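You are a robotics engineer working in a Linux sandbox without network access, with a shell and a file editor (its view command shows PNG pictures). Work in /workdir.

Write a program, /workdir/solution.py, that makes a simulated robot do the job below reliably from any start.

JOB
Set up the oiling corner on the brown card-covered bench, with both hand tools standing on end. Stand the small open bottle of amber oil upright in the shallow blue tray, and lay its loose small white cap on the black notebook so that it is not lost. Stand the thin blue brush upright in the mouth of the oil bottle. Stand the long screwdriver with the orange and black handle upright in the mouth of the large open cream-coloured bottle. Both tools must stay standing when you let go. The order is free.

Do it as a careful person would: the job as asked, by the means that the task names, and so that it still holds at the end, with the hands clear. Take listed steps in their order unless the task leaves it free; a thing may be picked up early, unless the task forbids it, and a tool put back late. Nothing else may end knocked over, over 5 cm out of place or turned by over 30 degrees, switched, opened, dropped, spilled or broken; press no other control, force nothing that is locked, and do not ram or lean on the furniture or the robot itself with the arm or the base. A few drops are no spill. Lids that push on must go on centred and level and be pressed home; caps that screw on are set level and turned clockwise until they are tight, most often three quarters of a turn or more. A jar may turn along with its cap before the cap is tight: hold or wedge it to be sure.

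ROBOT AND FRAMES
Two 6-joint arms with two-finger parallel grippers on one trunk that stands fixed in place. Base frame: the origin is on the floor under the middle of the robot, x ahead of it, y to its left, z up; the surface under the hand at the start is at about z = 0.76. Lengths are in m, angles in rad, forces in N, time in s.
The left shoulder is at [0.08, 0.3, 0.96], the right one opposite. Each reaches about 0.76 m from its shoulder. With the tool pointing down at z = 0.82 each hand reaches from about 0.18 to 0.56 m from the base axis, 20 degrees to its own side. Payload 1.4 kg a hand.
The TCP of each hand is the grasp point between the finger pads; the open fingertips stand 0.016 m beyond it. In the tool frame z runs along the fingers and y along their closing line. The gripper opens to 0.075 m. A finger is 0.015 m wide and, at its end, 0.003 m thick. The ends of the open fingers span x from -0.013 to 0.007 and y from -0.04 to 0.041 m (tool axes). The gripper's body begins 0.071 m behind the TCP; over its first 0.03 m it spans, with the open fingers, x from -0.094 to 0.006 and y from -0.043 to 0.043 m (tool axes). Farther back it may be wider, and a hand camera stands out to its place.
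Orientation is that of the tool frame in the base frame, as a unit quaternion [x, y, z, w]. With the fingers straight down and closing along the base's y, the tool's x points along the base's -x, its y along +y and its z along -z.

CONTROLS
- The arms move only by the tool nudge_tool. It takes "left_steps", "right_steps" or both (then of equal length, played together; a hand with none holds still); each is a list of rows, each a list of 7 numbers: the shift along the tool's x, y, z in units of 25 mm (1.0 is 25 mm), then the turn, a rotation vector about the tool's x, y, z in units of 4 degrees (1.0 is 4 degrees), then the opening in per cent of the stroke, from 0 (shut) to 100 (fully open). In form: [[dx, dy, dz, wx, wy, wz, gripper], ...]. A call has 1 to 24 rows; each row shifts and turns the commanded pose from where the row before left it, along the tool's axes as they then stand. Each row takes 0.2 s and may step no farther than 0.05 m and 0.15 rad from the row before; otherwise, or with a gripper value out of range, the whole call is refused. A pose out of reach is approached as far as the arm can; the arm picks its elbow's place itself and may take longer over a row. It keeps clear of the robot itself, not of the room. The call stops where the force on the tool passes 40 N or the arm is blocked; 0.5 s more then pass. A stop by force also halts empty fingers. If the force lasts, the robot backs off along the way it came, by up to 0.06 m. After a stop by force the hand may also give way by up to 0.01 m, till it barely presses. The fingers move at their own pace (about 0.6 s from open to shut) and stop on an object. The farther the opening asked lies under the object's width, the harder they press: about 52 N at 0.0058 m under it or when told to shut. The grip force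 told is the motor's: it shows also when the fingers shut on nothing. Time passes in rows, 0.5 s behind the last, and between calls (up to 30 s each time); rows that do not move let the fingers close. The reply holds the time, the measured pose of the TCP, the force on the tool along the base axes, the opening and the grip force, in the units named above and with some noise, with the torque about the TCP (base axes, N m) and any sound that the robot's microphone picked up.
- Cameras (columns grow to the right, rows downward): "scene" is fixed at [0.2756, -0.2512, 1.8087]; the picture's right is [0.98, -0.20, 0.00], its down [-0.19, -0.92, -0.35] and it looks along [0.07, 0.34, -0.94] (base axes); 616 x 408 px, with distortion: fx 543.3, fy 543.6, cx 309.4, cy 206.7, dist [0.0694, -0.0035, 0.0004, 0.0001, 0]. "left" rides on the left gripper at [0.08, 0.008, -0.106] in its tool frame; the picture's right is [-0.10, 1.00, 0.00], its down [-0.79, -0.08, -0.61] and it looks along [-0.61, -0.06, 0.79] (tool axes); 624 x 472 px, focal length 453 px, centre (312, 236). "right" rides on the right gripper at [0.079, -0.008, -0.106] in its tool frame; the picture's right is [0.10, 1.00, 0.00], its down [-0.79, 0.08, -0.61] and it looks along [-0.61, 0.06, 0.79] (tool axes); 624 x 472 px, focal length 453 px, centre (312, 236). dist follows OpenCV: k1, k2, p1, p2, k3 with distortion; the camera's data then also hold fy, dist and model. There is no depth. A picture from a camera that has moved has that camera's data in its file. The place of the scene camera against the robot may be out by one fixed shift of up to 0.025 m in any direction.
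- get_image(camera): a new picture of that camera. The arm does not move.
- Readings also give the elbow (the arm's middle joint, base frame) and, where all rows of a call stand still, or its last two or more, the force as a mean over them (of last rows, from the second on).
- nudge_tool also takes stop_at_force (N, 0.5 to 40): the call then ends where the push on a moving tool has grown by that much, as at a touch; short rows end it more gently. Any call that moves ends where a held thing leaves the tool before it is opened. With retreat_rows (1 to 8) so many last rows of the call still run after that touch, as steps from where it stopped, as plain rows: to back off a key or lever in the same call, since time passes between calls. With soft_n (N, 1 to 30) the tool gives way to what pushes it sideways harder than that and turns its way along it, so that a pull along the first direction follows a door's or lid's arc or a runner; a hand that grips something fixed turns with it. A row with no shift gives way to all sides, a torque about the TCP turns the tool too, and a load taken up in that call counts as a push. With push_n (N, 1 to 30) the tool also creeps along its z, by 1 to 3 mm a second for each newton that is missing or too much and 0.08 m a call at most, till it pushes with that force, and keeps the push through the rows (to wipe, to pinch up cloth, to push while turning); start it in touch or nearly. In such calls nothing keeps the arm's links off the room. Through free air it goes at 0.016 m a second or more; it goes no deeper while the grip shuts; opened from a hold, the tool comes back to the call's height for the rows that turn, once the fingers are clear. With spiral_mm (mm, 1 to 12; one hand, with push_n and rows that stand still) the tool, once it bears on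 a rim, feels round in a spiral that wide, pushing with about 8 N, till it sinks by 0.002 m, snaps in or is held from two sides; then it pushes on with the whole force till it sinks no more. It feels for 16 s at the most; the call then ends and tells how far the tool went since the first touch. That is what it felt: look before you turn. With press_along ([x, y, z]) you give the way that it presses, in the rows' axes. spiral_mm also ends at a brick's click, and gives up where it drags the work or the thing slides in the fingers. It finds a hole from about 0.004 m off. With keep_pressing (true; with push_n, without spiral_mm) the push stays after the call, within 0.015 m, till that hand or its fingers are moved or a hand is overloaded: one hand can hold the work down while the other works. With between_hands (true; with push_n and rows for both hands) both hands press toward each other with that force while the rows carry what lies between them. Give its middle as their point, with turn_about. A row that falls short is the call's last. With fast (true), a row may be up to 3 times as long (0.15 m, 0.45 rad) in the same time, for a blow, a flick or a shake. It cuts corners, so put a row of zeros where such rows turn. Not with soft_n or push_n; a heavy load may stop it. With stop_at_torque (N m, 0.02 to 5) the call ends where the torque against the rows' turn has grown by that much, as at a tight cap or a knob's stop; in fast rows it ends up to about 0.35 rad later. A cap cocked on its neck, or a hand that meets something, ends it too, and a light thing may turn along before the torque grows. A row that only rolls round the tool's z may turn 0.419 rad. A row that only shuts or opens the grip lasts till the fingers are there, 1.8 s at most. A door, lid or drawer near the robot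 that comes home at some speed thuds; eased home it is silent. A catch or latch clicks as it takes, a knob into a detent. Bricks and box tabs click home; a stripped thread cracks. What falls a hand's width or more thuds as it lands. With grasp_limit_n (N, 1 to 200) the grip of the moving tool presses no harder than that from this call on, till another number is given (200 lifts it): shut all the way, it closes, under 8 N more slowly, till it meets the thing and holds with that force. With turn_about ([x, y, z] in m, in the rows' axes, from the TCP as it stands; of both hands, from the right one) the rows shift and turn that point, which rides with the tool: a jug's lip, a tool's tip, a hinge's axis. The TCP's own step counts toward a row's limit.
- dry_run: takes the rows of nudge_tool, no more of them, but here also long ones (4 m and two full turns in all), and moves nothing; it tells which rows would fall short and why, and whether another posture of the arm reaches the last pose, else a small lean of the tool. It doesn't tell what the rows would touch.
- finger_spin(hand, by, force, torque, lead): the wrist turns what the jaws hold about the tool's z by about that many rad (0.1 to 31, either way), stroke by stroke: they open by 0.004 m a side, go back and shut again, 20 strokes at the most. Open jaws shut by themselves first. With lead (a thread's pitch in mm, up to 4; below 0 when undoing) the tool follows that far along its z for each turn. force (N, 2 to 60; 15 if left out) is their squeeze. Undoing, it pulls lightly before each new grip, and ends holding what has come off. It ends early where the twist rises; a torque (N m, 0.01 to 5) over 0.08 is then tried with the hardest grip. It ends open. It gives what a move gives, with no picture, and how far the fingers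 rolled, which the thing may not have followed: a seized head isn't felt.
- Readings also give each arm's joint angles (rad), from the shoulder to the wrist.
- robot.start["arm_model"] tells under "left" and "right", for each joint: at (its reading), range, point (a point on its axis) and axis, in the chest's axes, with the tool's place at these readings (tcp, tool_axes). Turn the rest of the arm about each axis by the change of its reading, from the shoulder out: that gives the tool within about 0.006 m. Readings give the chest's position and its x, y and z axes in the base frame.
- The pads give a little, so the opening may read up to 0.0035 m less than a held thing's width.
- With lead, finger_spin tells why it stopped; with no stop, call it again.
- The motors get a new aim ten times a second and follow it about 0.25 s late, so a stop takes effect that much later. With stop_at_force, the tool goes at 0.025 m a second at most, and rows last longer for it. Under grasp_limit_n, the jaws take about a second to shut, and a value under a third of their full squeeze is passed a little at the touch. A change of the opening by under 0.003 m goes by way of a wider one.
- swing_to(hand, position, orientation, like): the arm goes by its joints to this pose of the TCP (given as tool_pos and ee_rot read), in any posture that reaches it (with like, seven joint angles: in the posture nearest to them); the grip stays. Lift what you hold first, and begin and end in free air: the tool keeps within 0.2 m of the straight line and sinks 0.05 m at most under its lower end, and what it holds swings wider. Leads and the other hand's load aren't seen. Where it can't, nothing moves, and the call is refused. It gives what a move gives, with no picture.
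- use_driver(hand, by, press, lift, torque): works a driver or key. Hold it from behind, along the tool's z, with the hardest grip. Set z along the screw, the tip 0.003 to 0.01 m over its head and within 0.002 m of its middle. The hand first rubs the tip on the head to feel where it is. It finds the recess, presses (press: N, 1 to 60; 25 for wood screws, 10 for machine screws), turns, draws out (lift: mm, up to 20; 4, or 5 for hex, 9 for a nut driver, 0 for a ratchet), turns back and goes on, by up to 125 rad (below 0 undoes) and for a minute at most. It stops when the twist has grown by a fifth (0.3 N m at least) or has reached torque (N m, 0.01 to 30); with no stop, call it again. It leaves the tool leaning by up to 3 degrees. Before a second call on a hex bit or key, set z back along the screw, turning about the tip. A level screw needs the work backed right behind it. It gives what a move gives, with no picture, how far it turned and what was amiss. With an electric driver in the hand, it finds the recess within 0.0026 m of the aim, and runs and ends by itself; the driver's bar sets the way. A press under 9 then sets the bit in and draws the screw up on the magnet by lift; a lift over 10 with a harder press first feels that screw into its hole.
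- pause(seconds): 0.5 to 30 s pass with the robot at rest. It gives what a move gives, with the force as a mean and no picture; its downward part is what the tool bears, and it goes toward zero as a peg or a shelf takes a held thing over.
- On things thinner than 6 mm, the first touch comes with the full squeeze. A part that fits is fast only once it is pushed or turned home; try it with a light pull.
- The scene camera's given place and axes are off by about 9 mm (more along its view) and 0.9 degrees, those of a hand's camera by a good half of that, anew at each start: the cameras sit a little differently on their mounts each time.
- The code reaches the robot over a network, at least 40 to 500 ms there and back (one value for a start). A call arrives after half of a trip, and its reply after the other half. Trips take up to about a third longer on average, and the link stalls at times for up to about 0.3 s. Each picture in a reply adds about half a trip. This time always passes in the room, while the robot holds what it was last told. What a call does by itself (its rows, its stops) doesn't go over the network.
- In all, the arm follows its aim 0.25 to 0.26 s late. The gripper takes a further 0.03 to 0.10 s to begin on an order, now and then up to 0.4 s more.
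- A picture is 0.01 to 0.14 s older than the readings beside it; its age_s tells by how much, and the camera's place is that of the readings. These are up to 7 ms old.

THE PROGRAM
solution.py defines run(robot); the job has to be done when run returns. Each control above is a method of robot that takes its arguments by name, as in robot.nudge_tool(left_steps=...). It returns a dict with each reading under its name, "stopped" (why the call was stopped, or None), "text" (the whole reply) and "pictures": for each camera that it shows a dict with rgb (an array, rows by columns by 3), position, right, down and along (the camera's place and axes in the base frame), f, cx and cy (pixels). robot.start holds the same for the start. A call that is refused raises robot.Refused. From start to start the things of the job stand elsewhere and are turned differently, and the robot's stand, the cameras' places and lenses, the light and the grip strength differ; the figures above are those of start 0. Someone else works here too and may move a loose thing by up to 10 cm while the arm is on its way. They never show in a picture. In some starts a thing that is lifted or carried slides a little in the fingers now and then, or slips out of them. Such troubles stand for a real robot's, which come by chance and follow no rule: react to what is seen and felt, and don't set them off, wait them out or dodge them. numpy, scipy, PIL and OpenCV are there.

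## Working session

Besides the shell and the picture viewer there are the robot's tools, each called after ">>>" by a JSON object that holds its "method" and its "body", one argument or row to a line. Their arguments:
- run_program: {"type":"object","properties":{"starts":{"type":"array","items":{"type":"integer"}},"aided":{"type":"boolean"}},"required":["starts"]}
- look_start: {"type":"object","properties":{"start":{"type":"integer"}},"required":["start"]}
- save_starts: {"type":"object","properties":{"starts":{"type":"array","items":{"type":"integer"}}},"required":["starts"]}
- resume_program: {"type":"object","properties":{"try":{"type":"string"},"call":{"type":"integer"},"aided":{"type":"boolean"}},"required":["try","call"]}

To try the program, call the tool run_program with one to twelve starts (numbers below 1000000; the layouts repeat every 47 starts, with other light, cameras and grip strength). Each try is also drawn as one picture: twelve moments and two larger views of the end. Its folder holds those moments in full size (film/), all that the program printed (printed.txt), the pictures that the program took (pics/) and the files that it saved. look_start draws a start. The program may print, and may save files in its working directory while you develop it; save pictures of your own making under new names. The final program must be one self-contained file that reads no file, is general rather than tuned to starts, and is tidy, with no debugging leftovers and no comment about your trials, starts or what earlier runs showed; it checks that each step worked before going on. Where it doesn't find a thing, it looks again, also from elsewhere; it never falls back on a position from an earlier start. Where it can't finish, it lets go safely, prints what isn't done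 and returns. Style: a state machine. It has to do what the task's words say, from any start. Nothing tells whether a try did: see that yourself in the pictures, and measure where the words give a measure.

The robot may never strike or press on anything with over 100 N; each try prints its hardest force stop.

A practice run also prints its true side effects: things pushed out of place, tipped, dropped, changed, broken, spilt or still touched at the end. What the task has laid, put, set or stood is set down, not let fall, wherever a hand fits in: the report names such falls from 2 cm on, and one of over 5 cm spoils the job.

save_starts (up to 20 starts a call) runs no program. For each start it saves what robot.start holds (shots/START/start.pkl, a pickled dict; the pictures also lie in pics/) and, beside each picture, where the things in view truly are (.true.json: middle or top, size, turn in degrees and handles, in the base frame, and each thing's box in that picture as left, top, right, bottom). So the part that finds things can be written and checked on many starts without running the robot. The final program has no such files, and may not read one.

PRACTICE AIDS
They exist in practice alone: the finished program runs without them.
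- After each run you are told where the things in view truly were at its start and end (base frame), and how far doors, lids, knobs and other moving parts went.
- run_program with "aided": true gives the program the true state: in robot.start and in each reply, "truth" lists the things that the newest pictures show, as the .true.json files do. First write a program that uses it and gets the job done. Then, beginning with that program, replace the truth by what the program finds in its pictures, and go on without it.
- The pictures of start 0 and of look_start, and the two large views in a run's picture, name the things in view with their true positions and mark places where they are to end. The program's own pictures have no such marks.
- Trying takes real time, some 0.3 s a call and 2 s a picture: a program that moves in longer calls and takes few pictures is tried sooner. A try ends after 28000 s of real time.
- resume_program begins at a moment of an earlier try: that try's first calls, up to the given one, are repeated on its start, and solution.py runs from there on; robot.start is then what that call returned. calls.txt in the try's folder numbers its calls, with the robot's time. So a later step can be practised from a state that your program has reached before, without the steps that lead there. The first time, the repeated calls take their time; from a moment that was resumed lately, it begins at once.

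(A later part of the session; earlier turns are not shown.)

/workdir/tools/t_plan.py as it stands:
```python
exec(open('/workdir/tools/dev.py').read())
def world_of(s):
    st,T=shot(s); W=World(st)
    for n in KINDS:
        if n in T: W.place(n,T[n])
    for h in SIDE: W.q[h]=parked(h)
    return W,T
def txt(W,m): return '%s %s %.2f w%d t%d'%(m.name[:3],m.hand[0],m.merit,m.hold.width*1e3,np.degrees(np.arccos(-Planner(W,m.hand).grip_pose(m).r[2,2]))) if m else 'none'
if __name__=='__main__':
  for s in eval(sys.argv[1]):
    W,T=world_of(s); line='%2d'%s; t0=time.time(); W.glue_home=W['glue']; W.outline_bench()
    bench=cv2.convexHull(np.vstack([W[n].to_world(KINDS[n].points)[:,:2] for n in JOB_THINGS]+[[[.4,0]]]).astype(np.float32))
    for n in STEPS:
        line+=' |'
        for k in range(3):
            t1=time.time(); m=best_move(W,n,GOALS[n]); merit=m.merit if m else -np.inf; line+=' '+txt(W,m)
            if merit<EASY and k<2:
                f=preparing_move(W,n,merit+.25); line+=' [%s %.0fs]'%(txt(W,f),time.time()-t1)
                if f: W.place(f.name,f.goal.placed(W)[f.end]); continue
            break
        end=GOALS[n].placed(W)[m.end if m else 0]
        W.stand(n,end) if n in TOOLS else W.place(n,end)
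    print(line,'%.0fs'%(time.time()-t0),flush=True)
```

```bash
cd /workdir && cat src/g_job.py; cat tools/tail.py tools/dev.py
```

```text
# ------------------------------------------------------------------ the job

STEPS = {"cap": "laying the white cap on the notebook", "oil": "standing the oil bottle in the tray",
         "brush": "standing the brush in the oil bottle", "screwdriver": "standing the screwdriver in the cream bottle"}
FROM_ABOVE, FROM_ASIDE = np.radians([40, 80]), np.radians([22, 55])
# A tool stands in its bottle up to the first lean; beyond the second the screwdriver is straightened.
STANDING, ASKEW = np.radians([23, 7])
MOST_RESEATS, MOST_FAILURES, MOST_ROUNDS = 4, 6, 45


def parked(hand):
    return backward(hand, Pose([0.24, 0.52 * SIDE[hand], 1.04], spin(2, 0.9 * SIDE[hand]) @ spin(1, 2.75)))


class Job:
    """The state machine. Each state is a method that returns the next one, and raises Trouble if its step failed."""

    def __init__(self, robot):
        self.robot, self.world = robot, World(robot.start)
        self.arms = Arms(robot, self.world)
        self.done, self.given_up, self.in_sight, self.doubted = set(), set(), set(), set()
        self.failures, self.prepared, self.placed = (collections.Counter() for _ in range(3))
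        self.name = self.move = self.way_out = self.glue_left = None
        self.rounds, self.setbacks, self.views = 0, 0, []
        self.rechecked = self.lifting = False

    def run(self):
        state = self.clear_the_view
        while state:
            try:
                state = state()
            except Trouble as trouble:
                print(f"{state.__name__}: {trouble}")
                self.failures[self.name] += 1
                self.rounds, self.setbacks = self.rounds + 1, self.setbacks + 1
                if self.move:
                    self.shun_pose()
                state = self.recover if self.rounds < MOST_ROUNDS + 8 else None
        for name, step in STEPS.items():
            if name not in self.done:
                print("Not done:", step)

    def shun_pose(self):
        """Should this step have to be repeated, let it rather be with the hand in another pose."""
        self.world.mishaps.append((self.move.hand, self.world.tcp(self.move.hand)))

    # ---- looking and going

    def look(self, camera, missing=()):
        return self.world.observe(camera, self.robot.get_image(camera=camera)["pictures"][camera], missing)

    def look_over(self):
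        self.in_sight = self.look("scene", [name for name in KINDS if name not in self.world.kinds]).measured

    def points_of(self, name):
        """Points that should be in a picture of a thing."""
        kind = self.world.kinds[name]
        ends = np.array([kind.points.min(0), kind.points.max(0)]) - kind.middle
        return self.world[name].to_world(kind.middle + ends * ([1, 0, 0] if name in TOOLS else [0.5, 0, 1]))

    def look_at(self, hands, points, elevations, names, reserved=NO_BALLS, missing=()):
        """Take a picture of some points from a viewpoint unlike those in self.views; returns the things seen."""
        options = [view for hand in hands
                   for view in Planner(self.world, hand, reserved).viewpoints(points, elevations, self.views, names)]
        for _, hand, q, way in sorted(options, key=lambda view: -view[0]):
            route = Planner(self.world, hand).free_route(q, hand_balls(STROKE))
            if route is not None:
                self.arms.grip(hand, STROKE)
                self.arms.travel(hand, route)
                self.views.append((q, way))
                return self.look(hand, missing).measured
        return set()

    def inspect(self, name):
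        """Whether a hand's camera finds a thing about where it is expected; a standing tool is measured twice."""
        self.views, standing, sightings = [], self.world.free(name), 0
        for _ in range(4):
            names = [name, GOALS[name].support] if standing else [name]
            sightings += name in self.look_at(SIDE, self.points_of(name), FROM_ASIDE if standing else FROM_ABOVE, names)
            if sightings > standing:
                break
        return sightings > 0

    def search_for(self, name):
        """Look for a thing all over the bench, and for a tool also in its bottle."""
        self.world.forget(name)
        self.park()
        if name in self.look("scene", [name]).measured:
            return True
        if name in TOOLS and GOALS[name].support in self.world.kinds:
            self.world.stand(name, GOALS[name].placed(self.world)[0])
            if self.inspect(name):
                return True
            self.world.forget(name)
        for x, y in ((0.35, -0.1), (0.52, -0.2), (0.35, 0.15), (0.5, 0.0), (0.62, -0.25), (0.32, -0.28)):
            self.views = []
            if name in self.look_at(SIDE, np.array([[x, y, BENCH + 0.05]]), FROM_ABOVE, [], missing=[name]):
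                return True
        return False

    def park(self, hands=SIDE):
        """Bring empty hands out of the way, one after the other."""
        for hand in list(hands) * 2:
            if norm(self.world.q[hand] - parked(hand)) > 0.1:
                route = Planner(self.world, hand).free_route(parked(hand), self.world.tool_balls(hand))
                if route is not None:
                    self.arms.travel(hand, route)
        if any(norm(self.world.q[hand] - parked(hand)) > 0.1 for hand in hands):
            raise Trouble("no clear way to the side")

    def lean(self, name):
        return np.arccos(np.clip(-self.world[name].r[2, 0], -1, 1))

    def in_place(self, name):
        world, support = self.world, GOALS[name].support
        if name not in world.kinds or support not in world.kinds:
            return False
        if name not in TOOLS:
            return world.inside(support, world[name].p[None], 0.02)[0]
        point, height = (BRUSH_END + 0.015, OIL_MOUTH) if name == "brush" else (0.0, GLUE_MOUTH)
        off = world[support].to_local(world[name].to_world(np.array([[point, 0, 0]])))[0] - UP * height
        return norm(off[:2]) < 0.013 and abs(off[2]) < 0.012 and self.lean(name) < STANDING

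    def check_surroundings(self):
        """Make sure that the thing to be taken is still there, and that none of its neighbours has been moved."""
        world, name = self.world, self.move.name
        scene, close = self.look("scene"), self.look(self.move.hand)
        if name not in scene.there | close.there:
            raise Trouble(f"the {KINDS[name].label} is not where it was")
        for near in (scene.gone | close.gone) & set(JOB_THINGS) - scene.there - close.there - self.doubted:
            if norm(world[near].p - world[name].p) < 0.25:
                self.doubted.add(near)
                raise Trouble(f"the {KINDS[near].label} seems to have been moved")

    def holds(self, hold):
        """Whether the opening of the fingers is that of this hold."""
        return max(hold.width - 0.0075, 0.003) < self.world.width[self.move.hand] < hold.width + 0.005

    def check_hold(self):
        if not self.holds(self.move.hold):
            raise Trouble(f"the fingers don't hold the {KINDS[self.move.name].label}")

    def end_pose(self, height):
        """The TCP's pose with the held thing at some height over its end."""
        move = self.move
        return move.goal.placed(self.world)[move.end].shifted(UP * height) @ self.world.held[move.hand][1].inverse()

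    def watch(self):
        """Measure the held thing against its goal with the other hand's camera, from two sides."""
        world, move = self.world, self.move
        end = move.goal.placed(world)[move.end]
        points = np.vstack([self.points_of(move.name).mean(0), self.points_of(move.name)[1], end.p])
        if move.name in TOOLS and move.goal.on_end:
            points[2, 2] = self.points_of(move.goal.support)[1, 2]
            points[1, 2] = max(points[1:, 2])
        sweep = [world.arm_balls(move.hand, world.joints_for(move.hand, tcp), hand_balls(move.hold.opening)) for tcp in (
            self.end_pose(0.0), self.end_pose(0.05), self.end_pose(0.0).shifted(-APPROACH * self.end_pose(0.0).r[:, 2]))]
        reserved, names = np.vstack([np.column_stack(balls) for balls in sweep]), [move.name, move.goal.support]
        self.views = self.views[-1:]
        sightings = [self.look("scene").there] + [self.look(other(move.hand)).measured for _ in self.views]
        needed = 2 if move.goal.support in ("tray", "oil", "glue") else 0
        for _ in range(4):
            goal_seen = move.goal.support is None or any(move.goal.support in seen for seen in sightings)
            if goal_seen and sum(move.name in seen for seen in sightings[1:]) >= needed:
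                break
            sightings.append(self.look_at([other(move.hand)], points, FROM_ASIDE, names, reserved))
        self.check_hold()
        for name in names[not move.goal.on_end:]:
            if name and not any(name in seen for seen in sightings):
                raise Trouble(f"the {KINDS[name].label} is not to be seen at the goal")

    # ---- states

    def clear_the_view(self):
        for hand in SIDE:
            self.world.view(hand, self.robot.start["pictures"][hand])
            raised = self.world.q[hand] - [0, 0.38, 0, 0, 0, 0]
            self.arms.travel(hand, np.linspace(self.world.q[hand], raised, 10))
            self.arms.travel(hand, np.linspace(raised, parked(hand), 30))
        return self.survey

    def survey(self):
        """Find the things, then look at them with both hands, which shows the errors of the arms and cameras."""
        for _ in range(2):
            self.look_over()
        for name in JOB_THINGS:
            if name not in self.world.kinds:
                self.search_for(name)
        sights = [name for name in ("tray", "glue", "brush", "oil", "screwdriver") if name in self.world.kinds]
        for hand in SIDE:
            self.park()
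            self.views = []
            for k, name in enumerate(2 * sights):
                if k < len(sights) or self.world.unsure(hand):
                    self.look_at([hand], self.points_of(name), FROM_ABOVE, [name])
        if self.world.bench_edges is None:
            self.world.outline_bench()
        if any(map(self.world.unsure, SIDE)):
            raise Trouble("a hand's camera does not find the things")
        return self.choose

    def choose(self):
        """Pick the next step. Steps that keep failing wait for the others; at the end all are checked once more."""
        self.move, self.rounds = None, self.rounds + 1
        self.park()
        self.look_over()
        self.done = {name for name in self.done if self.in_place(name)}
        if self.done | self.given_up == set(STEPS) and not self.rechecked:
            self.done, self.given_up, self.rechecked = self.done & {self.name}, set(), True
        left = [name for name in STEPS if name not in self.done | self.given_up]
        if not left or self.rounds > MOST_ROUNDS:
            return None
        self.name = "oil" if "oil" in left and "cap" not in left else min(left, key=lambda name: self.failures[name] // 3)
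        return self.find

    def find(self):
        """Make sure of where the thing and its goal are, and see whether it is there already."""
        if self.failures[self.name] >= MOST_FAILURES:
            self.given_up.add(self.name)
        for name in (GOALS[self.name].support, self.name):
            seen = name in self.in_sight and not self.world.free(name)
            if not (seen or name in self.world.kinds and self.inspect(name) or self.search_for(name)):
                raise Trouble(f"the {KINDS[name].label} is nowhere to be seen")
        askew = self.name == "screwdriver" and self.lean(self.name) > ASKEW and self.failures[self.name] < MOST_RESEATS
        if self.in_place(self.name) and not askew:
            self.done.add(self.name)
        return self.choose if self.name in self.done | self.given_up else self.plan

    def plan(self):
        world = self.world
        self.park()
        if "glue" in world.kinds and (self.glue_left is None or norm(world["glue"].p - self.glue_left.p) > 0.025):
            # The cream bottle belongs where it stood at first, or where someone else has put it since.
            world.glue_home = self.glue_left = world["glue"]
        if self.name == "screwdriver" and not world.free(self.name) and self.prepared[self.name] < 2:
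            self.move = returning_move(world)
            if self.move:
                return self.reach
        self.move = best_move(world, self.name, RESEAT if self.in_place(self.name) else GOALS[self.name])
        merit = self.move.merit if self.move else -np.inf
        if merit < EASY and self.prepared[self.name] < 2 + (not self.move):
            self.move = preparing_move(world, self.name, merit + 0.25) or self.move
        if not self.move:
            raise Trouble(f"there is no room for {STEPS[self.name]}")
        return self.reach

    def reach(self):
        """Bring the open fingers round the thing, looking on the way whether it is still there."""
        world, arms, move = self.world, self.arms, self.move
        planner = Planner(world, move.hand)
        route, planned = planner.route_to_take(move), planner.grip_pose(move)
        if route is None:
            raise Trouble("no clear way to the " + KINDS[move.name].label)
        arms.grip(move.hand, move.hold.opening)
        arms.travel(move.hand, route)
        self.check_surroundings()
        for share, tolerance in ((1.0, 0.003), (0.4, 0.003), (0.15, 0.0017)):
            tcp = planner.grip_pose(move)
            if norm(planned.step_to(tcp) * [1, 1, 1, 0.1, 0.1, 0.1]) > 0.015 or planner.ease(
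                    tcp[None], move.away, move.hold.opening, planner.obstacles())[0] < -0.15:
                raise Trouble(f"things have moved about the {KINDS[move.name].label}")
            arms.settle(move.hand, tcp.shifted(move.away * share), tolerance)
            self.way_out = move.hand, tcp.shifted(move.away)
            if share == 0.4 and move.name in self.look(move.hand).gone and move.name not in self.doubted:
                self.doubted.add(move.name)
                raise Trouble(f"the {KINDS[move.name].label} seems to have been moved")
        press = 0.0015 if move.name == "brush" and not world.free("brush") else 0.0
        if arms.settle(move.hand, tcp.shifted(-UP * press), 0.002 + press, 2) > 0.008:
            raise Trouble("something is in the fingers' way")
        return self.grasp

    def grasp(self):
        world, arms, move = self.world, self.arms, self.move
        planner = Planner(world, move.hand)
        planned, lift = planner.grip_pose(move), planner.lift(move.name, move.goal)
        arms.grip(move.hand, 0, move.hold.squeeze)
        self.check_hold()
        grip = (planned.inverse() @ world[move.name]).shifted(world.tcp(move.hand).to_local(planned.p[None])[0] * [1, 0, 1])
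        world.take(move.hand, move.name, grip)
        self.way_out, self.lifting = None, True
        arms.settle(move.hand, world.tcp(move.hand).shifted(lift), 0.004, 2)
        self.check_hold()
        self.lifting = False
        self.look(move.hand)
        return self.carry

    def carry(self):
        """Bring the held thing over the pose of its goal that suits the grip best."""
        world, move = self.world, self.move
        planner, grip = Planner(world, move.hand), world.held[move.hand][1]
        merits = planner.merits(move.name, move.hold, grip, move.goal, world.tcp(move.hand))
        for end in np.argsort(-merits)[[0, 1, 3, 6, 10, 15]] if len(merits) > 15 else np.argsort(-merits):
            self.move = move._replace(end=end)
            route = planner.carrying_route(self.move, grip, world[move.name], 5) if merits[end] > -np.inf else None
            if route is not None:
                self.arms.travel(move.hand, route)
                self.check_hold()
                self.look(move.hand)
                self.views = []
                return self.align
        raise Trouble(f"no clear way for the {KINDS[move.name].label}")

    def align(self):
        """Correct the held thing's pose over its goal until what is seen agrees with it."""
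        world, move = self.world, self.move
        planner = Planner(world, move.hand)
        for _ in range(3):
            before = move.goal.placed(world)[move.end]
            self.watch()
            moved = norm(move.goal.placed(world)[move.end].p - before.p) > 0.012
            if moved or planner.ease_of_placing(move.name, move.hold, self.end_pose(0.0)[None], move.goal)[0] < -0.1:
                self.rounds += 1
                if self.rounds > MOST_ROUNDS:
                    break
                self.park([other(move.hand)])
                return self.carry
            miss = self.arms.miss(move.hand, self.end_pose(move.goal.drop))
            self.arms.settle(move.hand, self.end_pose(move.goal.drop), 0.0015)
            if miss < 0.01 or not move.goal.on_end:
                return self.lower
        raise Trouble(f"the {KINDS[move.name].label} does not come to rest over its goal")

    def lower(self):
        """Lower the held thing in short stretches, making sure that it meets nothing on the way."""
        arms, move = self.arms, self.move
        self.way_out = move.hand, self.world.tcp(move.hand)
        for height in np.linspace(move.goal.drop, 0.009, 2 + int(move.goal.drop / 0.025))[1:]:
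            if arms.settle(move.hand, self.end_pose(height), 0.002, 3) > 0.008:
                raise Trouble(f"the {KINDS[move.name].label} has met something")
        if move.name == "screwdriver" and move.goal.on_end:
            return self.seat
        tips_low = move.name in TOOLS + ("cap",) and not move.goal.on_end
        miss = arms.settle(move.hand, self.end_pose(0.002 * tips_low), 0.0015, 3 if move.goal.on_end else 2)
        if miss > 0.008 and move.goal.support and not self.setbacks:
            raise Trouble(f"the {KINDS[move.name].label} does not go all the way down")
        self.check_hold()
        return self.let_go

    def seat(self):
        """Centre the screwdriver's collar by sight just above the rim, and press it lightly into the mouth."""
        self.watch()
        self.arms.settle(self.move.hand, self.end_pose(0.005), 0.0008, 8)
        self.arms.settle(self.move.hand, self.end_pose(-0.004), 0.001, 3)
        self.check_hold()
        self.shun_pose()
        return self.let_go

    def let_go(self):
        world, move = self.world, self.move
        tcp, pose = world.tcp(move.hand), move.goal.placed(world)[move.end]
        self.way_out = move.hand, tcp.shifted(Planner(world, move.hand).way_back(move.name, move.hold, tcp[None], move.goal)[1][0])
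        if not move.goal.on_end and self.arms.strain(move.hand) > 0.016:
            self.arms.relax(move.hand)
        self.arms.grip(move.hand, move.hold.opening)
        del world.held[move.hand]
        if move.goal.on_end:
            world.stand(move.name, pose.shifted(-UP * BRUSH_DROP * (move.name == "brush")))
        else:
            world.place(move.name, pose, 0.3)
        if move.name == "glue":
            self.glue_left = pose
        self.arms.glide(*self.way_out)
        self.way_out, self.setbacks = None, 0
        if move.goal.support is None:
            self.prepared[self.name] += 1
        else:
            self.failures[self.name] += self.placed[self.name] > 0
            self.placed[self.name] += 1
        return self.choose

    def recover(self):
        """Back out of where the hand is. After several setbacks in a row, everything is measured anew."""
        if self.move and self.move.hand in self.world.held:
            return self.rescue
        way_out, self.way_out = self.way_out, None
        if self.move:
            self.arms.grip(self.move.hand, self.move.hold.opening)
        if way_out:
            self.arms.glide(*way_out)
        if self.setbacks % 4 == 3 or self.world.bench_edges is None:
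            self.move = None
            self.park()
            self.world.unlearn()
            return self.survey
        return self.choose

    def rescue(self):
        """A thing that is still well held goes on to its goal once more, or is put aside."""
        world, move = self.world, self.move
        way_out, self.way_out = self.way_out, None
        self.arms.rest(move.hand)
        hold = next(filter(self.holds, [move.hold] + HOLDS[move.name]), None)
        if not hold or self.lifting or move.goal is RESEAT or self.setbacks > 6 or self.rounds > MOST_ROUNDS:
            return self.set_down
        if hold is not move.hold:
            # The bottle has slid down, and the fingers have caught it by the neck.
            world.take(move.hand, move.name, world.held[move.hand][1] @ Pose(UP * (move.hold.along - hold.along)))
            self.move = move = move._replace(hold=hold)
        if way_out:
            self.arms.glide(*way_out)
        self.park([other(move.hand)])
        self.look("scene")
        if move.name != "glue" and (move.goal.support is None or self.failures[self.name] % 2 == 0):
            poses = spare_places(world, move.name)
            self.move = move._replace(goal=Goal(None, poses, 0.035, 3 * norm(poses.p - world[move.name].p)))
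        return self.carry

    def set_down(self):
        """Lower what the fingers may still hold until it rests on something, and let go of it there."""
        world, arms, move = self.world, self.arms, self.move
        start, lost = world.tcp(move.hand), world.width[move.hand] < 0.003
        height = world[move.name].to_world(KINDS[move.name].points)[:, 2].min() - BENCH
        with contextlib.suppress(Trouble):
            for depth in [] if lost else np.linspace(0, height, 2 + int(max(height, 0) / 0.012))[1:]:
                if arms.settle(move.hand, start.shifted(-UP * depth), 0.003, 2) > 0.007:
                    arms.relax(move.hand)
                    break
        del world.held[move.hand]
        tcp, pose = world.tcp(move.hand), world[move.name]
        planner = Planner(world, move.hand)
        ways = planner.way_out(tcp[None], move.hold.opening, planner.obstacles([move.name]), (0.5, 0, 1))[1]
        self.way_out, self.lifting = (move.hand, tcp.shifted(ways[0])), False
        if move.name == "glue":
            self.glue_left = pose
        if world.free(move.name):
            world.stand(move.name, pose)
        elif lost or move.name in TOOLS:
            world.forget(move.name)
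        else:
            world.place(move.name, Pose([*pose.p[:2], world.floor_at(pose.p, move.name)], pose.r))
        return self.recover


def run(robot):
    Job(robot).run()


# ---- development only
import pickle,time as _time,traceback
_out=open('dev.txt','w'); _print=print
def print(*a,**k):
    _print(*a,file=_out,flush=True)
    if not(a[0].startswith(' ') or a[0].split()[0].isupper()): _print(*a)
_LOG=[]; _T0=_time.process_time(); _truth={}
def _snap(W):
    d={k:copy.deepcopy(v) for k,v in W.__dict__.items() if k not in('state','held','mounts','kinds','last_view','mishaps','glue_home')}; d['glue_home']=W.glue_home and (W.glue_home.p,W.glue_home.r)
    d['state']={k:((v.p,v.r) if isinstance(v,Pose) else v) for k,v in W.state.items()}; d['mounts']={k:(v.p,v.r) for k,v in W.mounts.items()}
    d['held']={h:(n,g.p,g.r) for h,(n,g) in W.held.items()}; d['kinds']={n:(k is KINDS[n]) for n,k in W.kinds.items()}; return d
class _Robot:
    def __init__(s,r): s.r=r; s.start=r.start; s.Refused=r.Refused; s.n=0; s.t=0
    def nudge_tool(s,**k):
        s.n+=1; a=s.r.nudge_tool(**k); s.t=a['time']; s.last=a; _LOG.append(('reply',s.n,k,{x:y for x,y in a.items() if x not in('pictures','truth')}))
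        if a['stopped'] or 'sound' in a['text'].lower() or 'short' in a['text'].lower(): print('      TEXT',[l for l in a['text'].split('\n') if not l.startswith(('left_','right_','chest','time'))])
        return a
    def swing_to(s,**k):
        s.n+=1; print('      RELAX',k['hand']); return s.r.swing_to(**k)
    def get_image(s,**k):
        s.n+=1; a=s.r.get_image(**k); s.truth=a.get('truth'); s.pic=a['pictures'][k['camera']]; return a
def _look(self,camera,missing=()):
    before=_snap(self.world); seen=_look0(self,camera,missing); W=self.world; r=self.robot
    p={k:v for k,v in r.pic.items() if k!='rgb'}; p['jpg']=None
    i=sum(e[0]=='look' for e in _LOG); c=W.last_view.camera
    _LOG.append(('look',r.n,camera,list(missing),p,before,_snap(W),r.truth,seen.measured,(c.p,c.r)))
    print('   L%d c%d %s'%(i,r.n,camera[0]),' '.join('%s%s%.2f/%.1f'%(n[:3],'!' if m else '+' if n in seen.measured else '~' if n in seen.there else '-',sc,sh) for n,(sc,sh,m) in W.report.items() if m or sh>.2 and n in JOB_THINGS)); return seen
_look0=Job.look; Job.look=_look
def _wrap(n):
    f=getattr(Job,n)
    def g(self):
        m=self.move; print('%s %s c%d t%.0f cpu%.0f'%(n.upper(),self.name,self.robot.n,self.robot.t,_time.process_time()-_T0),('%s %s m%.2f w%d tilt%d'%(m.hand,m.name,m.merit,m.hold.width*1e3,np.degrees(np.arccos(-Planner(self.world,m.hand).grip_pose(m).r[2,2])))) if n=='reach' else ('width %.4f'%self.world.width[m.hand] if n in('carry','align','let_go') else ''),('lean %.1f'%np.degrees(self.lean('screwdriver'))) if n=='choose' and self.world.free('screwdriver') else '')
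        _LOG.append(('state',self.robot.n,n,self.name,_snap(self.world))); return f(self)
    g.__name__=n; setattr(Job,n,g)
for _n in 'survey choose find plan reach grasp carry align lower seat let_go recover rescue set_down'.split(): _wrap(_n)
def _settle(self,hand,tcp,tol,tries=6):
    self.tr=[self.miss(hand,tcp)]; m=_settle0(self,hand,tcp,tol,tries); print('      settle %.1f:'%(tol*1e3),' '.join('%.1f'%(x*1e3) for x in self.tr),'strain %.1f'%(self.strain(hand)*1e3),'err',(self.world.tcp(hand).step_to(tcp)[:3]*-1e3).round(1)); return m
def _glide(self,hand,tcp,pace=0.012):
    _glide0(self,hand,tcp,pace); self.tr=getattr(self,'tr',[])+[self.miss(hand,tcp)]
def _travel(self,hand,path,pace=None):
    q0,a0,h0=self.world.q[hand],self.aim[hand],self.heading[hand]
    try: _travel0(self,hand,path,pace)
    finally: _LOG.append(('move',self.robot.n,hand,q0,a0,h0,path[-1],self.aim[hand],self.heading[hand],self.world.q[hand],self.robot.last[hand+'_ft_force'],self.world.width[hand]))
_settle0,_glide0,_travel0=Arms.settle,Arms.glide,Arms.travel; Arms.settle,Arms.glide,Arms.travel=_settle,_glide,_travel
def run(robot):
    r=_Robot(robot)
    try: Job(r).run(); _print('end t%.0f calls %d cpu %.0f'%(r.t,r.n,_time.process_time()-_T0))
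    except Exception: traceback.print_exc(file=__import__('sys').stdout)
    finally: pickle.dump(_LOG,open('log.pkl','wb'))
import glob,pickle,json,time,sys
def src(upto='z'): return ''.join(open(f).read() for f in sorted(glob.glob('/workdir/src/*.py')) if f.split('/')[-1][0]<=upto)
exec(compile(src(),'/workdir/src/all','exec'))
np.set_printoptions(precision=3,suppress=True,linewidth=200)
NAMES={'bobbin tray':'tray','tally book':'notebook','lid':'cap','small oil bottle':'oil','large glue bottle':'glue','small lint brush':'brush','cross screwdriver':'screwdriver','masking tape roll':'tape','red basket':'basket'}
def truth_poses(things):
    T={}
    for t in things:
        n=NAMES.get(t['name'])
        if n and 'size' in t and not(n=='cap' and t['centre'][2]>.9): T[n]=Pose([*t['centre'][:2],t['centre'][2] if n in('brush','screwdriver') else t['foot_top_z'][0] if t['foot_top_z'][0]>.763 else BENCH],spin(2,np.radians(t['yaw'])))
    if 'brush' in T: T['brush']=T['brush']@Pose([-.0125,0,0])
    if 'tray' in T:
        p=T['tray'].p
        for n,o,y in(('tape',(-.038,-.21),0),('basket',(.157,.186),108),('shoe',(.215,-.05),10)): T.setdefault(n,Pose(p+[*o,0],spin(2,np.radians(y))))
    return T
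def shot(s): return pickle.load(open(f'/workdir/shots/{s}/start.pkl','rb')),truth_poses(json.load(open(f'/workdir/shots/{s}/pics/000_scene.true.json'))['things'])
def cam_of(p): u,_,v=np.linalg.svd(np.stack([p['right'],p['down'],p['along']],1)); return Pose(p['position'],u@v)
def grid(ims,cols=3):
    h=max(i.shape[0] for i in ims); w=max(i.shape[1] for i in ims); W=np.zeros((h*((len(ims)+cols-1)//cols),w*cols,3),np.uint8)
    for k,i in enumerate(ims): W[h*(k//cols):h*(k//cols)+i.shape[0],w*(k%cols):w*(k%cols)+i.shape[1]]=i
    return W
def overlay(v,poses,z=1,col=(0,255,0),im=None,cam=None):
    if im is None: im=cv2.resize(np.clip(v.image*(.6+.4*v.open[...,None]),0,255).astype(np.uint8)[...,::-1],None,fx=z,fy=z,interpolation=cv2.INTER_CUBIC)
    for n,P in poses.items():
        for pts,tone,c,_ in KINDS[n].outlines:
            if tone.startswith('all') or (cam or v.camera).to_local(P.to_world(pts))[:,2].min()<.02: continue
            u=(v.project(P.to_world(pts))+.5)*z-.5; cv2.polylines(im,[np.round(cv2.convexHull(u.astype(np.float32))*16).astype(np.int32)],True,col,1,cv2.LINE_AA,4)
    return im
def crop(v,poses,n,size=260,span=None,cam=None,lines=True):
    P=poses[n]; c=P.to_world(KINDS[n].points).mean(0); u=v.project(c[None])[0]; k=int((span or max(norm(KINDS[n].points-KINDS[n].points.mean(0)).max()*1.15,.03))/v.pixel_size(c)); z=size/(2*k)
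    im=np.pad(overlay(v,poses if lines else {},z,cam=cam),((size,size),(size,size),(0,0))); x,y=np.clip((u*z).astype(int)+size//2,0,[im.shape[1]-size,im.shape[0]-size]); return im[y:y+size,x:x+size].copy()
def label(im,t): cv2.putText(im,t,(2,14),0,.45,(0,255,255)); return im
```

```bash
cd /workdir/tools && export OMP_NUM_THREADS=1 OPENBLAS_NUM_THREADS=1 && sed -i 's/    for h in SIDE: W.q\[h\]=parked(h)/    for h in SIDE: W.q[h]=parked(h)\n    W.margins=dict(left=0,right=0)/' t_plan.py && (timeout 560 python t_plan.py "range(0,39,2)" > /tmp/p0.txt 2>&1 & timeout 560 python t_plan.py "range(1,39,2)" > /tmp/p1.txt 2>&1; wait); sort -n /tmp/p0.txt /tmp/p1.txt
```

```text
 0 | cap l 1.79 w28 t29 | oil r 1.51 w22 t50 | bru r 1.74 w9 t35 | scr r 1.84 w32 t20 7s
 1 | cap l 1.79 w28 t29 | oil r 1.19 w22 t70 | none [bru r 1.78 w9 t19 3s] bru l 1.73 w9 t35 | scr r 1.85 w32 t10 10s
 2 | cap l 1.80 w28 t29 | oil r 1.51 w22 t50 | bru r 0.92 w9 t20 [bru r 1.87 w9 t10 3s] bru l 1.78 w9 t35 | scr r 1.87 w32 t10 11s
 3 | cap l 1.80 w28 t29 | oil r 1.85 w52 t40 | bru r 1.42 w9 t4 | scr r 1.64 w32 t13 9s
 4 | cap l 1.79 w28 t29 | oil r 1.67 w52 t59 | bru r 1.43 w9 t10 | scr r 1.85 w32 t20 8s
 5 | cap l 1.79 w28 t29 | oil r 0.71 w22 t29 [none 6s] | bru r 1.43 w9 t4 | scr r 1.87 w32 t10 12s
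 6 | cap l 1.79 w28 t29 | oil r 1.77 w52 t40 | bru r 0.78 w9 t30 [bru r 1.74 w9 t10 2s] bru r 1.73 w9 t35 | scr r 1.85 w32 t20 9s
 7 | cap l 1.80 w28 t29 | oil r 1.43 w22 t40 | none [bru l 1.81 w9 t10 6s] bru r 1.69 w9 t35 | scr r 1.75 w32 t25 13s
 8 | cap l 1.76 w28 t29 | oil r 0.60 w22 t70 [glu r 1.37 w27 t40 4s] oil r 1.32 w22 t50 | bru r 1.38 w9 t4 | scr r 1.81 w32 t10 11s
 9 | cap l 1.81 w28 t29 | none [glu l 0.13 w27 t90 7s] oil r 0.49 w22 t50 [none 4s] | bru r 1.62 w9 t35 | scr l 1.51 w32 t10 16s
10 | cap l 1.80 w28 t29 | oil r 1.17 w22 t50 | none [bru l 1.45 w9 t40 3s] bru r 1.76 w9 t35 | scr r 1.87 w32 t10 9s
11 | cap l 1.78 w28 t29 | oil r 1.71 w52 t59 | bru r 1.43 w9 t4 | scr r 1.89 w32 t10 8s
12 | cap l 1.78 w28 t29 | oil r 1.83 w52 t50 | bru l 1.73 w9 t35 | scr r 1.88 w32 t10 7s
13 | cap l 1.81 w28 t29 | oil r 1.74 w52 t59 | none [bru l 1.95 w9 t10 2s] bru l 1.73 w9 t35 | scr r 1.81 w32 t20 10s
14 | cap l 1.79 w28 t29 | none [glu l 0.70 w27 t70 8s] oil r 1.17 w22 t59 | bru l 1.67 w9 t35 | scr r 1.78 w32 t25 14s
15 | cap l 1.79 w28 t29 | oil r 1.72 w52 t59 | bru r 1.69 w9 t30 | scr r 1.84 w32 t10 7s
16 | cap l 1.80 w28 t29 | none [glu r 1.42 w27 t40 3s] oil r 1.36 w22 t50 | bru l 1.73 w9 t35 | scr r 1.78 w32 t20 10s
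17 | cap l 1.78 w28 t29 | oil r 1.81 w52 t40 | bru r 1.70 w9 t35 | scr r 1.88 w32 t10 7s
18 | cap l 1.80 w28 t29 | oil r 1.88 w52 t50 | bru r 0.60 w9 t14 [bru r 1.82 w9 t10 4s] bru l 1.68 w9 t35 | scr r 1.88 w32 t10 12s
19 | cap l 1.80 w28 t29 | oil r 0.78 w22 t29 [none 4s] | bru r 1.77 w9 t35 | scr r 1.87 w32 t10 10s
20 | cap l 1.79 w28 t29 | oil r 1.71 w52 t40 | bru r 1.64 w9 t30 | scr r 1.82 w32 t10 7s
21 | cap l 1.80 w28 t29 | none [glu r 1.47 w27 t40 11s] oil r 1.44 w22 t50 | bru r 1.73 w9 t35 | scr r 1.87 w32 t10 18s
22 | cap l 1.77 w28 t29 | oil r 1.82 w52 t50 | bru l 0.22 w9 t10 [bru r 1.94 w9 t10 4s] bru r 1.44 w9 t30 | scr r 1.89 w32 t10 11s
23 | cap l 1.80 w28 t29 | oil r 1.83 w52 t40 | none [glu r 1.50 w27 t40 23s] bru r 0.29 w9 t20 [bru r 0.54 w9 t20 23s] bru r 1.33 w9 t25 | scr r 1.86 w32 t10 54s
24 | cap l 1.79 w28 t29 | oil r 1.10 w22 t70 [none 3s] | bru r 1.68 w9 t35 | scr r 1.81 w32 t20 7s
25 | cap l 1.80 w28 t29 | none [glu r 1.37 w27 t40 4s] oil r 1.31 w22 t50 | bru r 1.32 w9 t4 | scr r 1.80 w32 t10 10s
26 | cap l 1.78 w28 t29 | oil r 1.50 w22 t40 | none [bru r 1.78 w9 t10 2s] bru r 1.43 w9 t4 | scr r 1.83 w32 t20 9s
27 | cap l 1.79 w28 t29 | none [glu r 1.36 w27 t40 6s] oil r 1.28 w22 t50 | bru r 1.65 w9 t35 | scr r 1.80 w32 t10 12s
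28 | cap l 1.81 w28 t29 | oil r 0.97 w22 t59 [none 4s] | bru l 1.69 w9 t35 | scr r 1.83 w32 t10 9s
29 | cap r 1.79 w28 t29 | oil r 1.36 w22 t40 | bru r 1.77 w9 t35 | scr r 1.85 w32 t10 7s
30 | cap l 1.80 w28 t29 | oil r 1.47 w22 t50 | bru r 1.23 w9 t30 | scr r 1.87 w32 t10 6s
31 | cap l 1.78 w28 t29 | oil r 1.79 w52 t40 | none [bru r 1.89 w9 t10 5s] bru r 1.76 w9 t35 | scr r 1.86 w32 t10 12s
32 | cap l 1.75 w28 t29 | oil r 1.72 w52 t50 | bru r 1.73 w9 t35 | scr r 1.77 w32 t10 7s
33 | cap l 1.80 w28 t29 | oil r 0.73 w22 t70 [glu r 1.61 w27 t59 4s] oil r 1.26 w22 t50 | bru r 1.12 w9 t30 | scr l 1.47 w32 t14 10s
34 | cap l 1.80 w28 t29 | oil r 1.75 w52 t50 | bru r 0.96 w9 t20 [bru r 1.81 w9 t4 7s] bru l 1.67 w9 t35 | scr r 1.78 w32 t30 15s
35 | cap l 1.79 w28 t29 | oil r 1.49 w22 t50 | bru r 1.71 w9 t35 | scr r 1.88 w32 t10 7s
36 | cap l 1.80 w28 t29 | none [glu l 0.95 w27 t59 7s] oil r 1.14 w22 t59 | bru r 1.71 w9 t35 | scr r 1.75 w32 t25 13s
37 | cap l 1.80 w28 t29 | oil r 0.68 w22 t40 [glu r 1.45 w27 t40 3s] oil r 1.40 w22 t40 | bru r 1.67 w9 t35 | scr r 1.84 w32 t10 9s
38 | cap r 1.82 w28 t29 | oil r 1.63 w52 t59 | bru r 1.77 w9 t35 | scr r 1.89 w32 t10 8s
```

```bash
cd /workdir && cp -r src src_028 && cat tools/ed.py && awk 'length>120 {print FILENAME":"FNR": "$0}' src/*.py; python -m pyflakes --version; python -m pycodestyle --version; grep -n "report\|last_view" tools/*.py | grep -v "^tools/tail.py" | cut -c1-90
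```

```text
def ed(f,*pairs):
    import glob
    p=glob.glob('/workdir/src/'+f+'_*.py')[0] if len(f)==1 else f; s=open(p).read()
    for a,b in zip(pairs[::2],pairs[1::2]):
        assert s.count(a)==1,(s.count(a),a); s=s.replace(a,b)
    open(p,'w').write(s)
src/c_vision.py:87:             sides = [sample(self.tones["brighter"], p + (p - other) / 4) for p, other in ((inner, outer), (outer, inner))]
src/c_vision.py:93:         """For each outline: tone, grain, unhidden points along it in the thing's frame, their normals in the picture."""
src/d_world.py:146:         corners = [self[name].to_world(kind.points) for name, kind in self.kinds.items()] + [discs((0, 0.1)) + [0.4, 0, 0]]
src/d_world.py:209:         known = np.array(self.taken_from + [self[name].p for name in JOB_THINGS if name in self.kinds and not self.free(name)])
src/d_world.py:218:                 blocks += [(pose, length + 2 * margin, width + 2 * margin, corner + margin, pose.p[2] + top + margin / 2)
src/d_world.py:233:         return self.tcp(hand, state=state) if what == "fingers" else self.tcp(hand, state=state) @ state[hand + " mount"]
src/d_world.py:335:         _, pose = plain.search(kind, Pose([middle[0], middle[1], BENCH + kind.rest]), (0.35, 0.45) if anywhere else 0.13,
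src/d_world.py:356:         score, found = max((view.search(kind, pose.shifted(UP * height), reach, 0.5 if name in ("glue", "brush") else 0.15)
src/e_planning.py:221:         """A route for a held thing from a pose to above the move's end. A bottle stays upright, low and over the bench."""
src/e_planning.py:254:         aside = spin(2, uniform(0, 2 * np.pi, count)) @ spin(1, uniform(-0.1, 0.1, count)) @ spin(0, uniform(-0.28, 0, count))
src/f_motion.py:69:                 self.heading[hand] = np.where(np.abs(point - before) > 0.0007, np.sign(point - before), self.heading[hand])
src/g_job.py:157:         sweep = [world.arm_balls(move.hand, world.joints_for(move.hand, tcp), hand_balls(move.hold.opening)) for tcp in (
src/g_job.py:158:             self.end_pose(0.0), self.end_pose(0.05), self.end_pose(0.0).shifted(-APPROACH * self.end_pose(0.0).r[:, 2]))]
src/g_job.py:214:         self.name = "oil" if "oil" in left and "cap" not in left else min(left, key=lambda name: self.failures[name] // 3)
src/g_job.py:279:         grip = (planned.inverse() @ world[move.name]).shifted(world.tcp(move.hand).to_local(planned.p[None])[0] * [1, 0, 1])
src/g_job.py:352:         self.way_out = move.hand, tcp.shifted(Planner(world, move.hand).way_back(move.name, move.hold, tcp[None], move.goal)[1][0])
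tools/lg.py:20:def rep(W,seen): return ' '.join('%s%s%.2f/%.1f'%(n[:3],'!' if m else '+' i
tools/t_by2.py:10:        out.append('%s %.2f %2.0f%s'%(n[:3],W.report[n][0],norm(e)*1e3,'
tools/t_by2.py:11:    print(d,*out,'not %.2f scr %.2f'%(W.report['notebook'][0],W.report['
tools/t_by3.py:12:            if n in W.kinds: out[n].append('L%d %.2f/%.0f'%(i,W.report[n
tools/t_cmp.py:9:        if (seen^e[8])&job or far: print('  L%d %s held %s lost %s won %s
tools/t_ekf.py:9:        if len(sys.argv)>3: print(s,i,c[0],'%.1fs'%(time.time()-t0),'slac
tools/t_ekf.py:10:        ims.append(label(overlay(W.last_view,{n:W[n] for n in W.kinds},.
tools/t_first.py:7:        sc=W.report[n][0]
tools/t_first.py:8:        if n not in W.kinds: print(s,n,'missing %.2f'%sc); ims.append(l
tools/t_first.py:10:        if e>(.05 if n in('shoe','basket') else .02) or n in TOOLS and
tools/t_plate.py:5:    for k in range(2): W.observe('scene',p,[n for n in KINDS if n not i
tools/t_plate.py:7:    if abs(e[0])>6: ims.append(label(overlay(W.last_view,{n:W[n] for n 
python3.13: No module named pyflakes
python3.13: No module named pycodestyle
```

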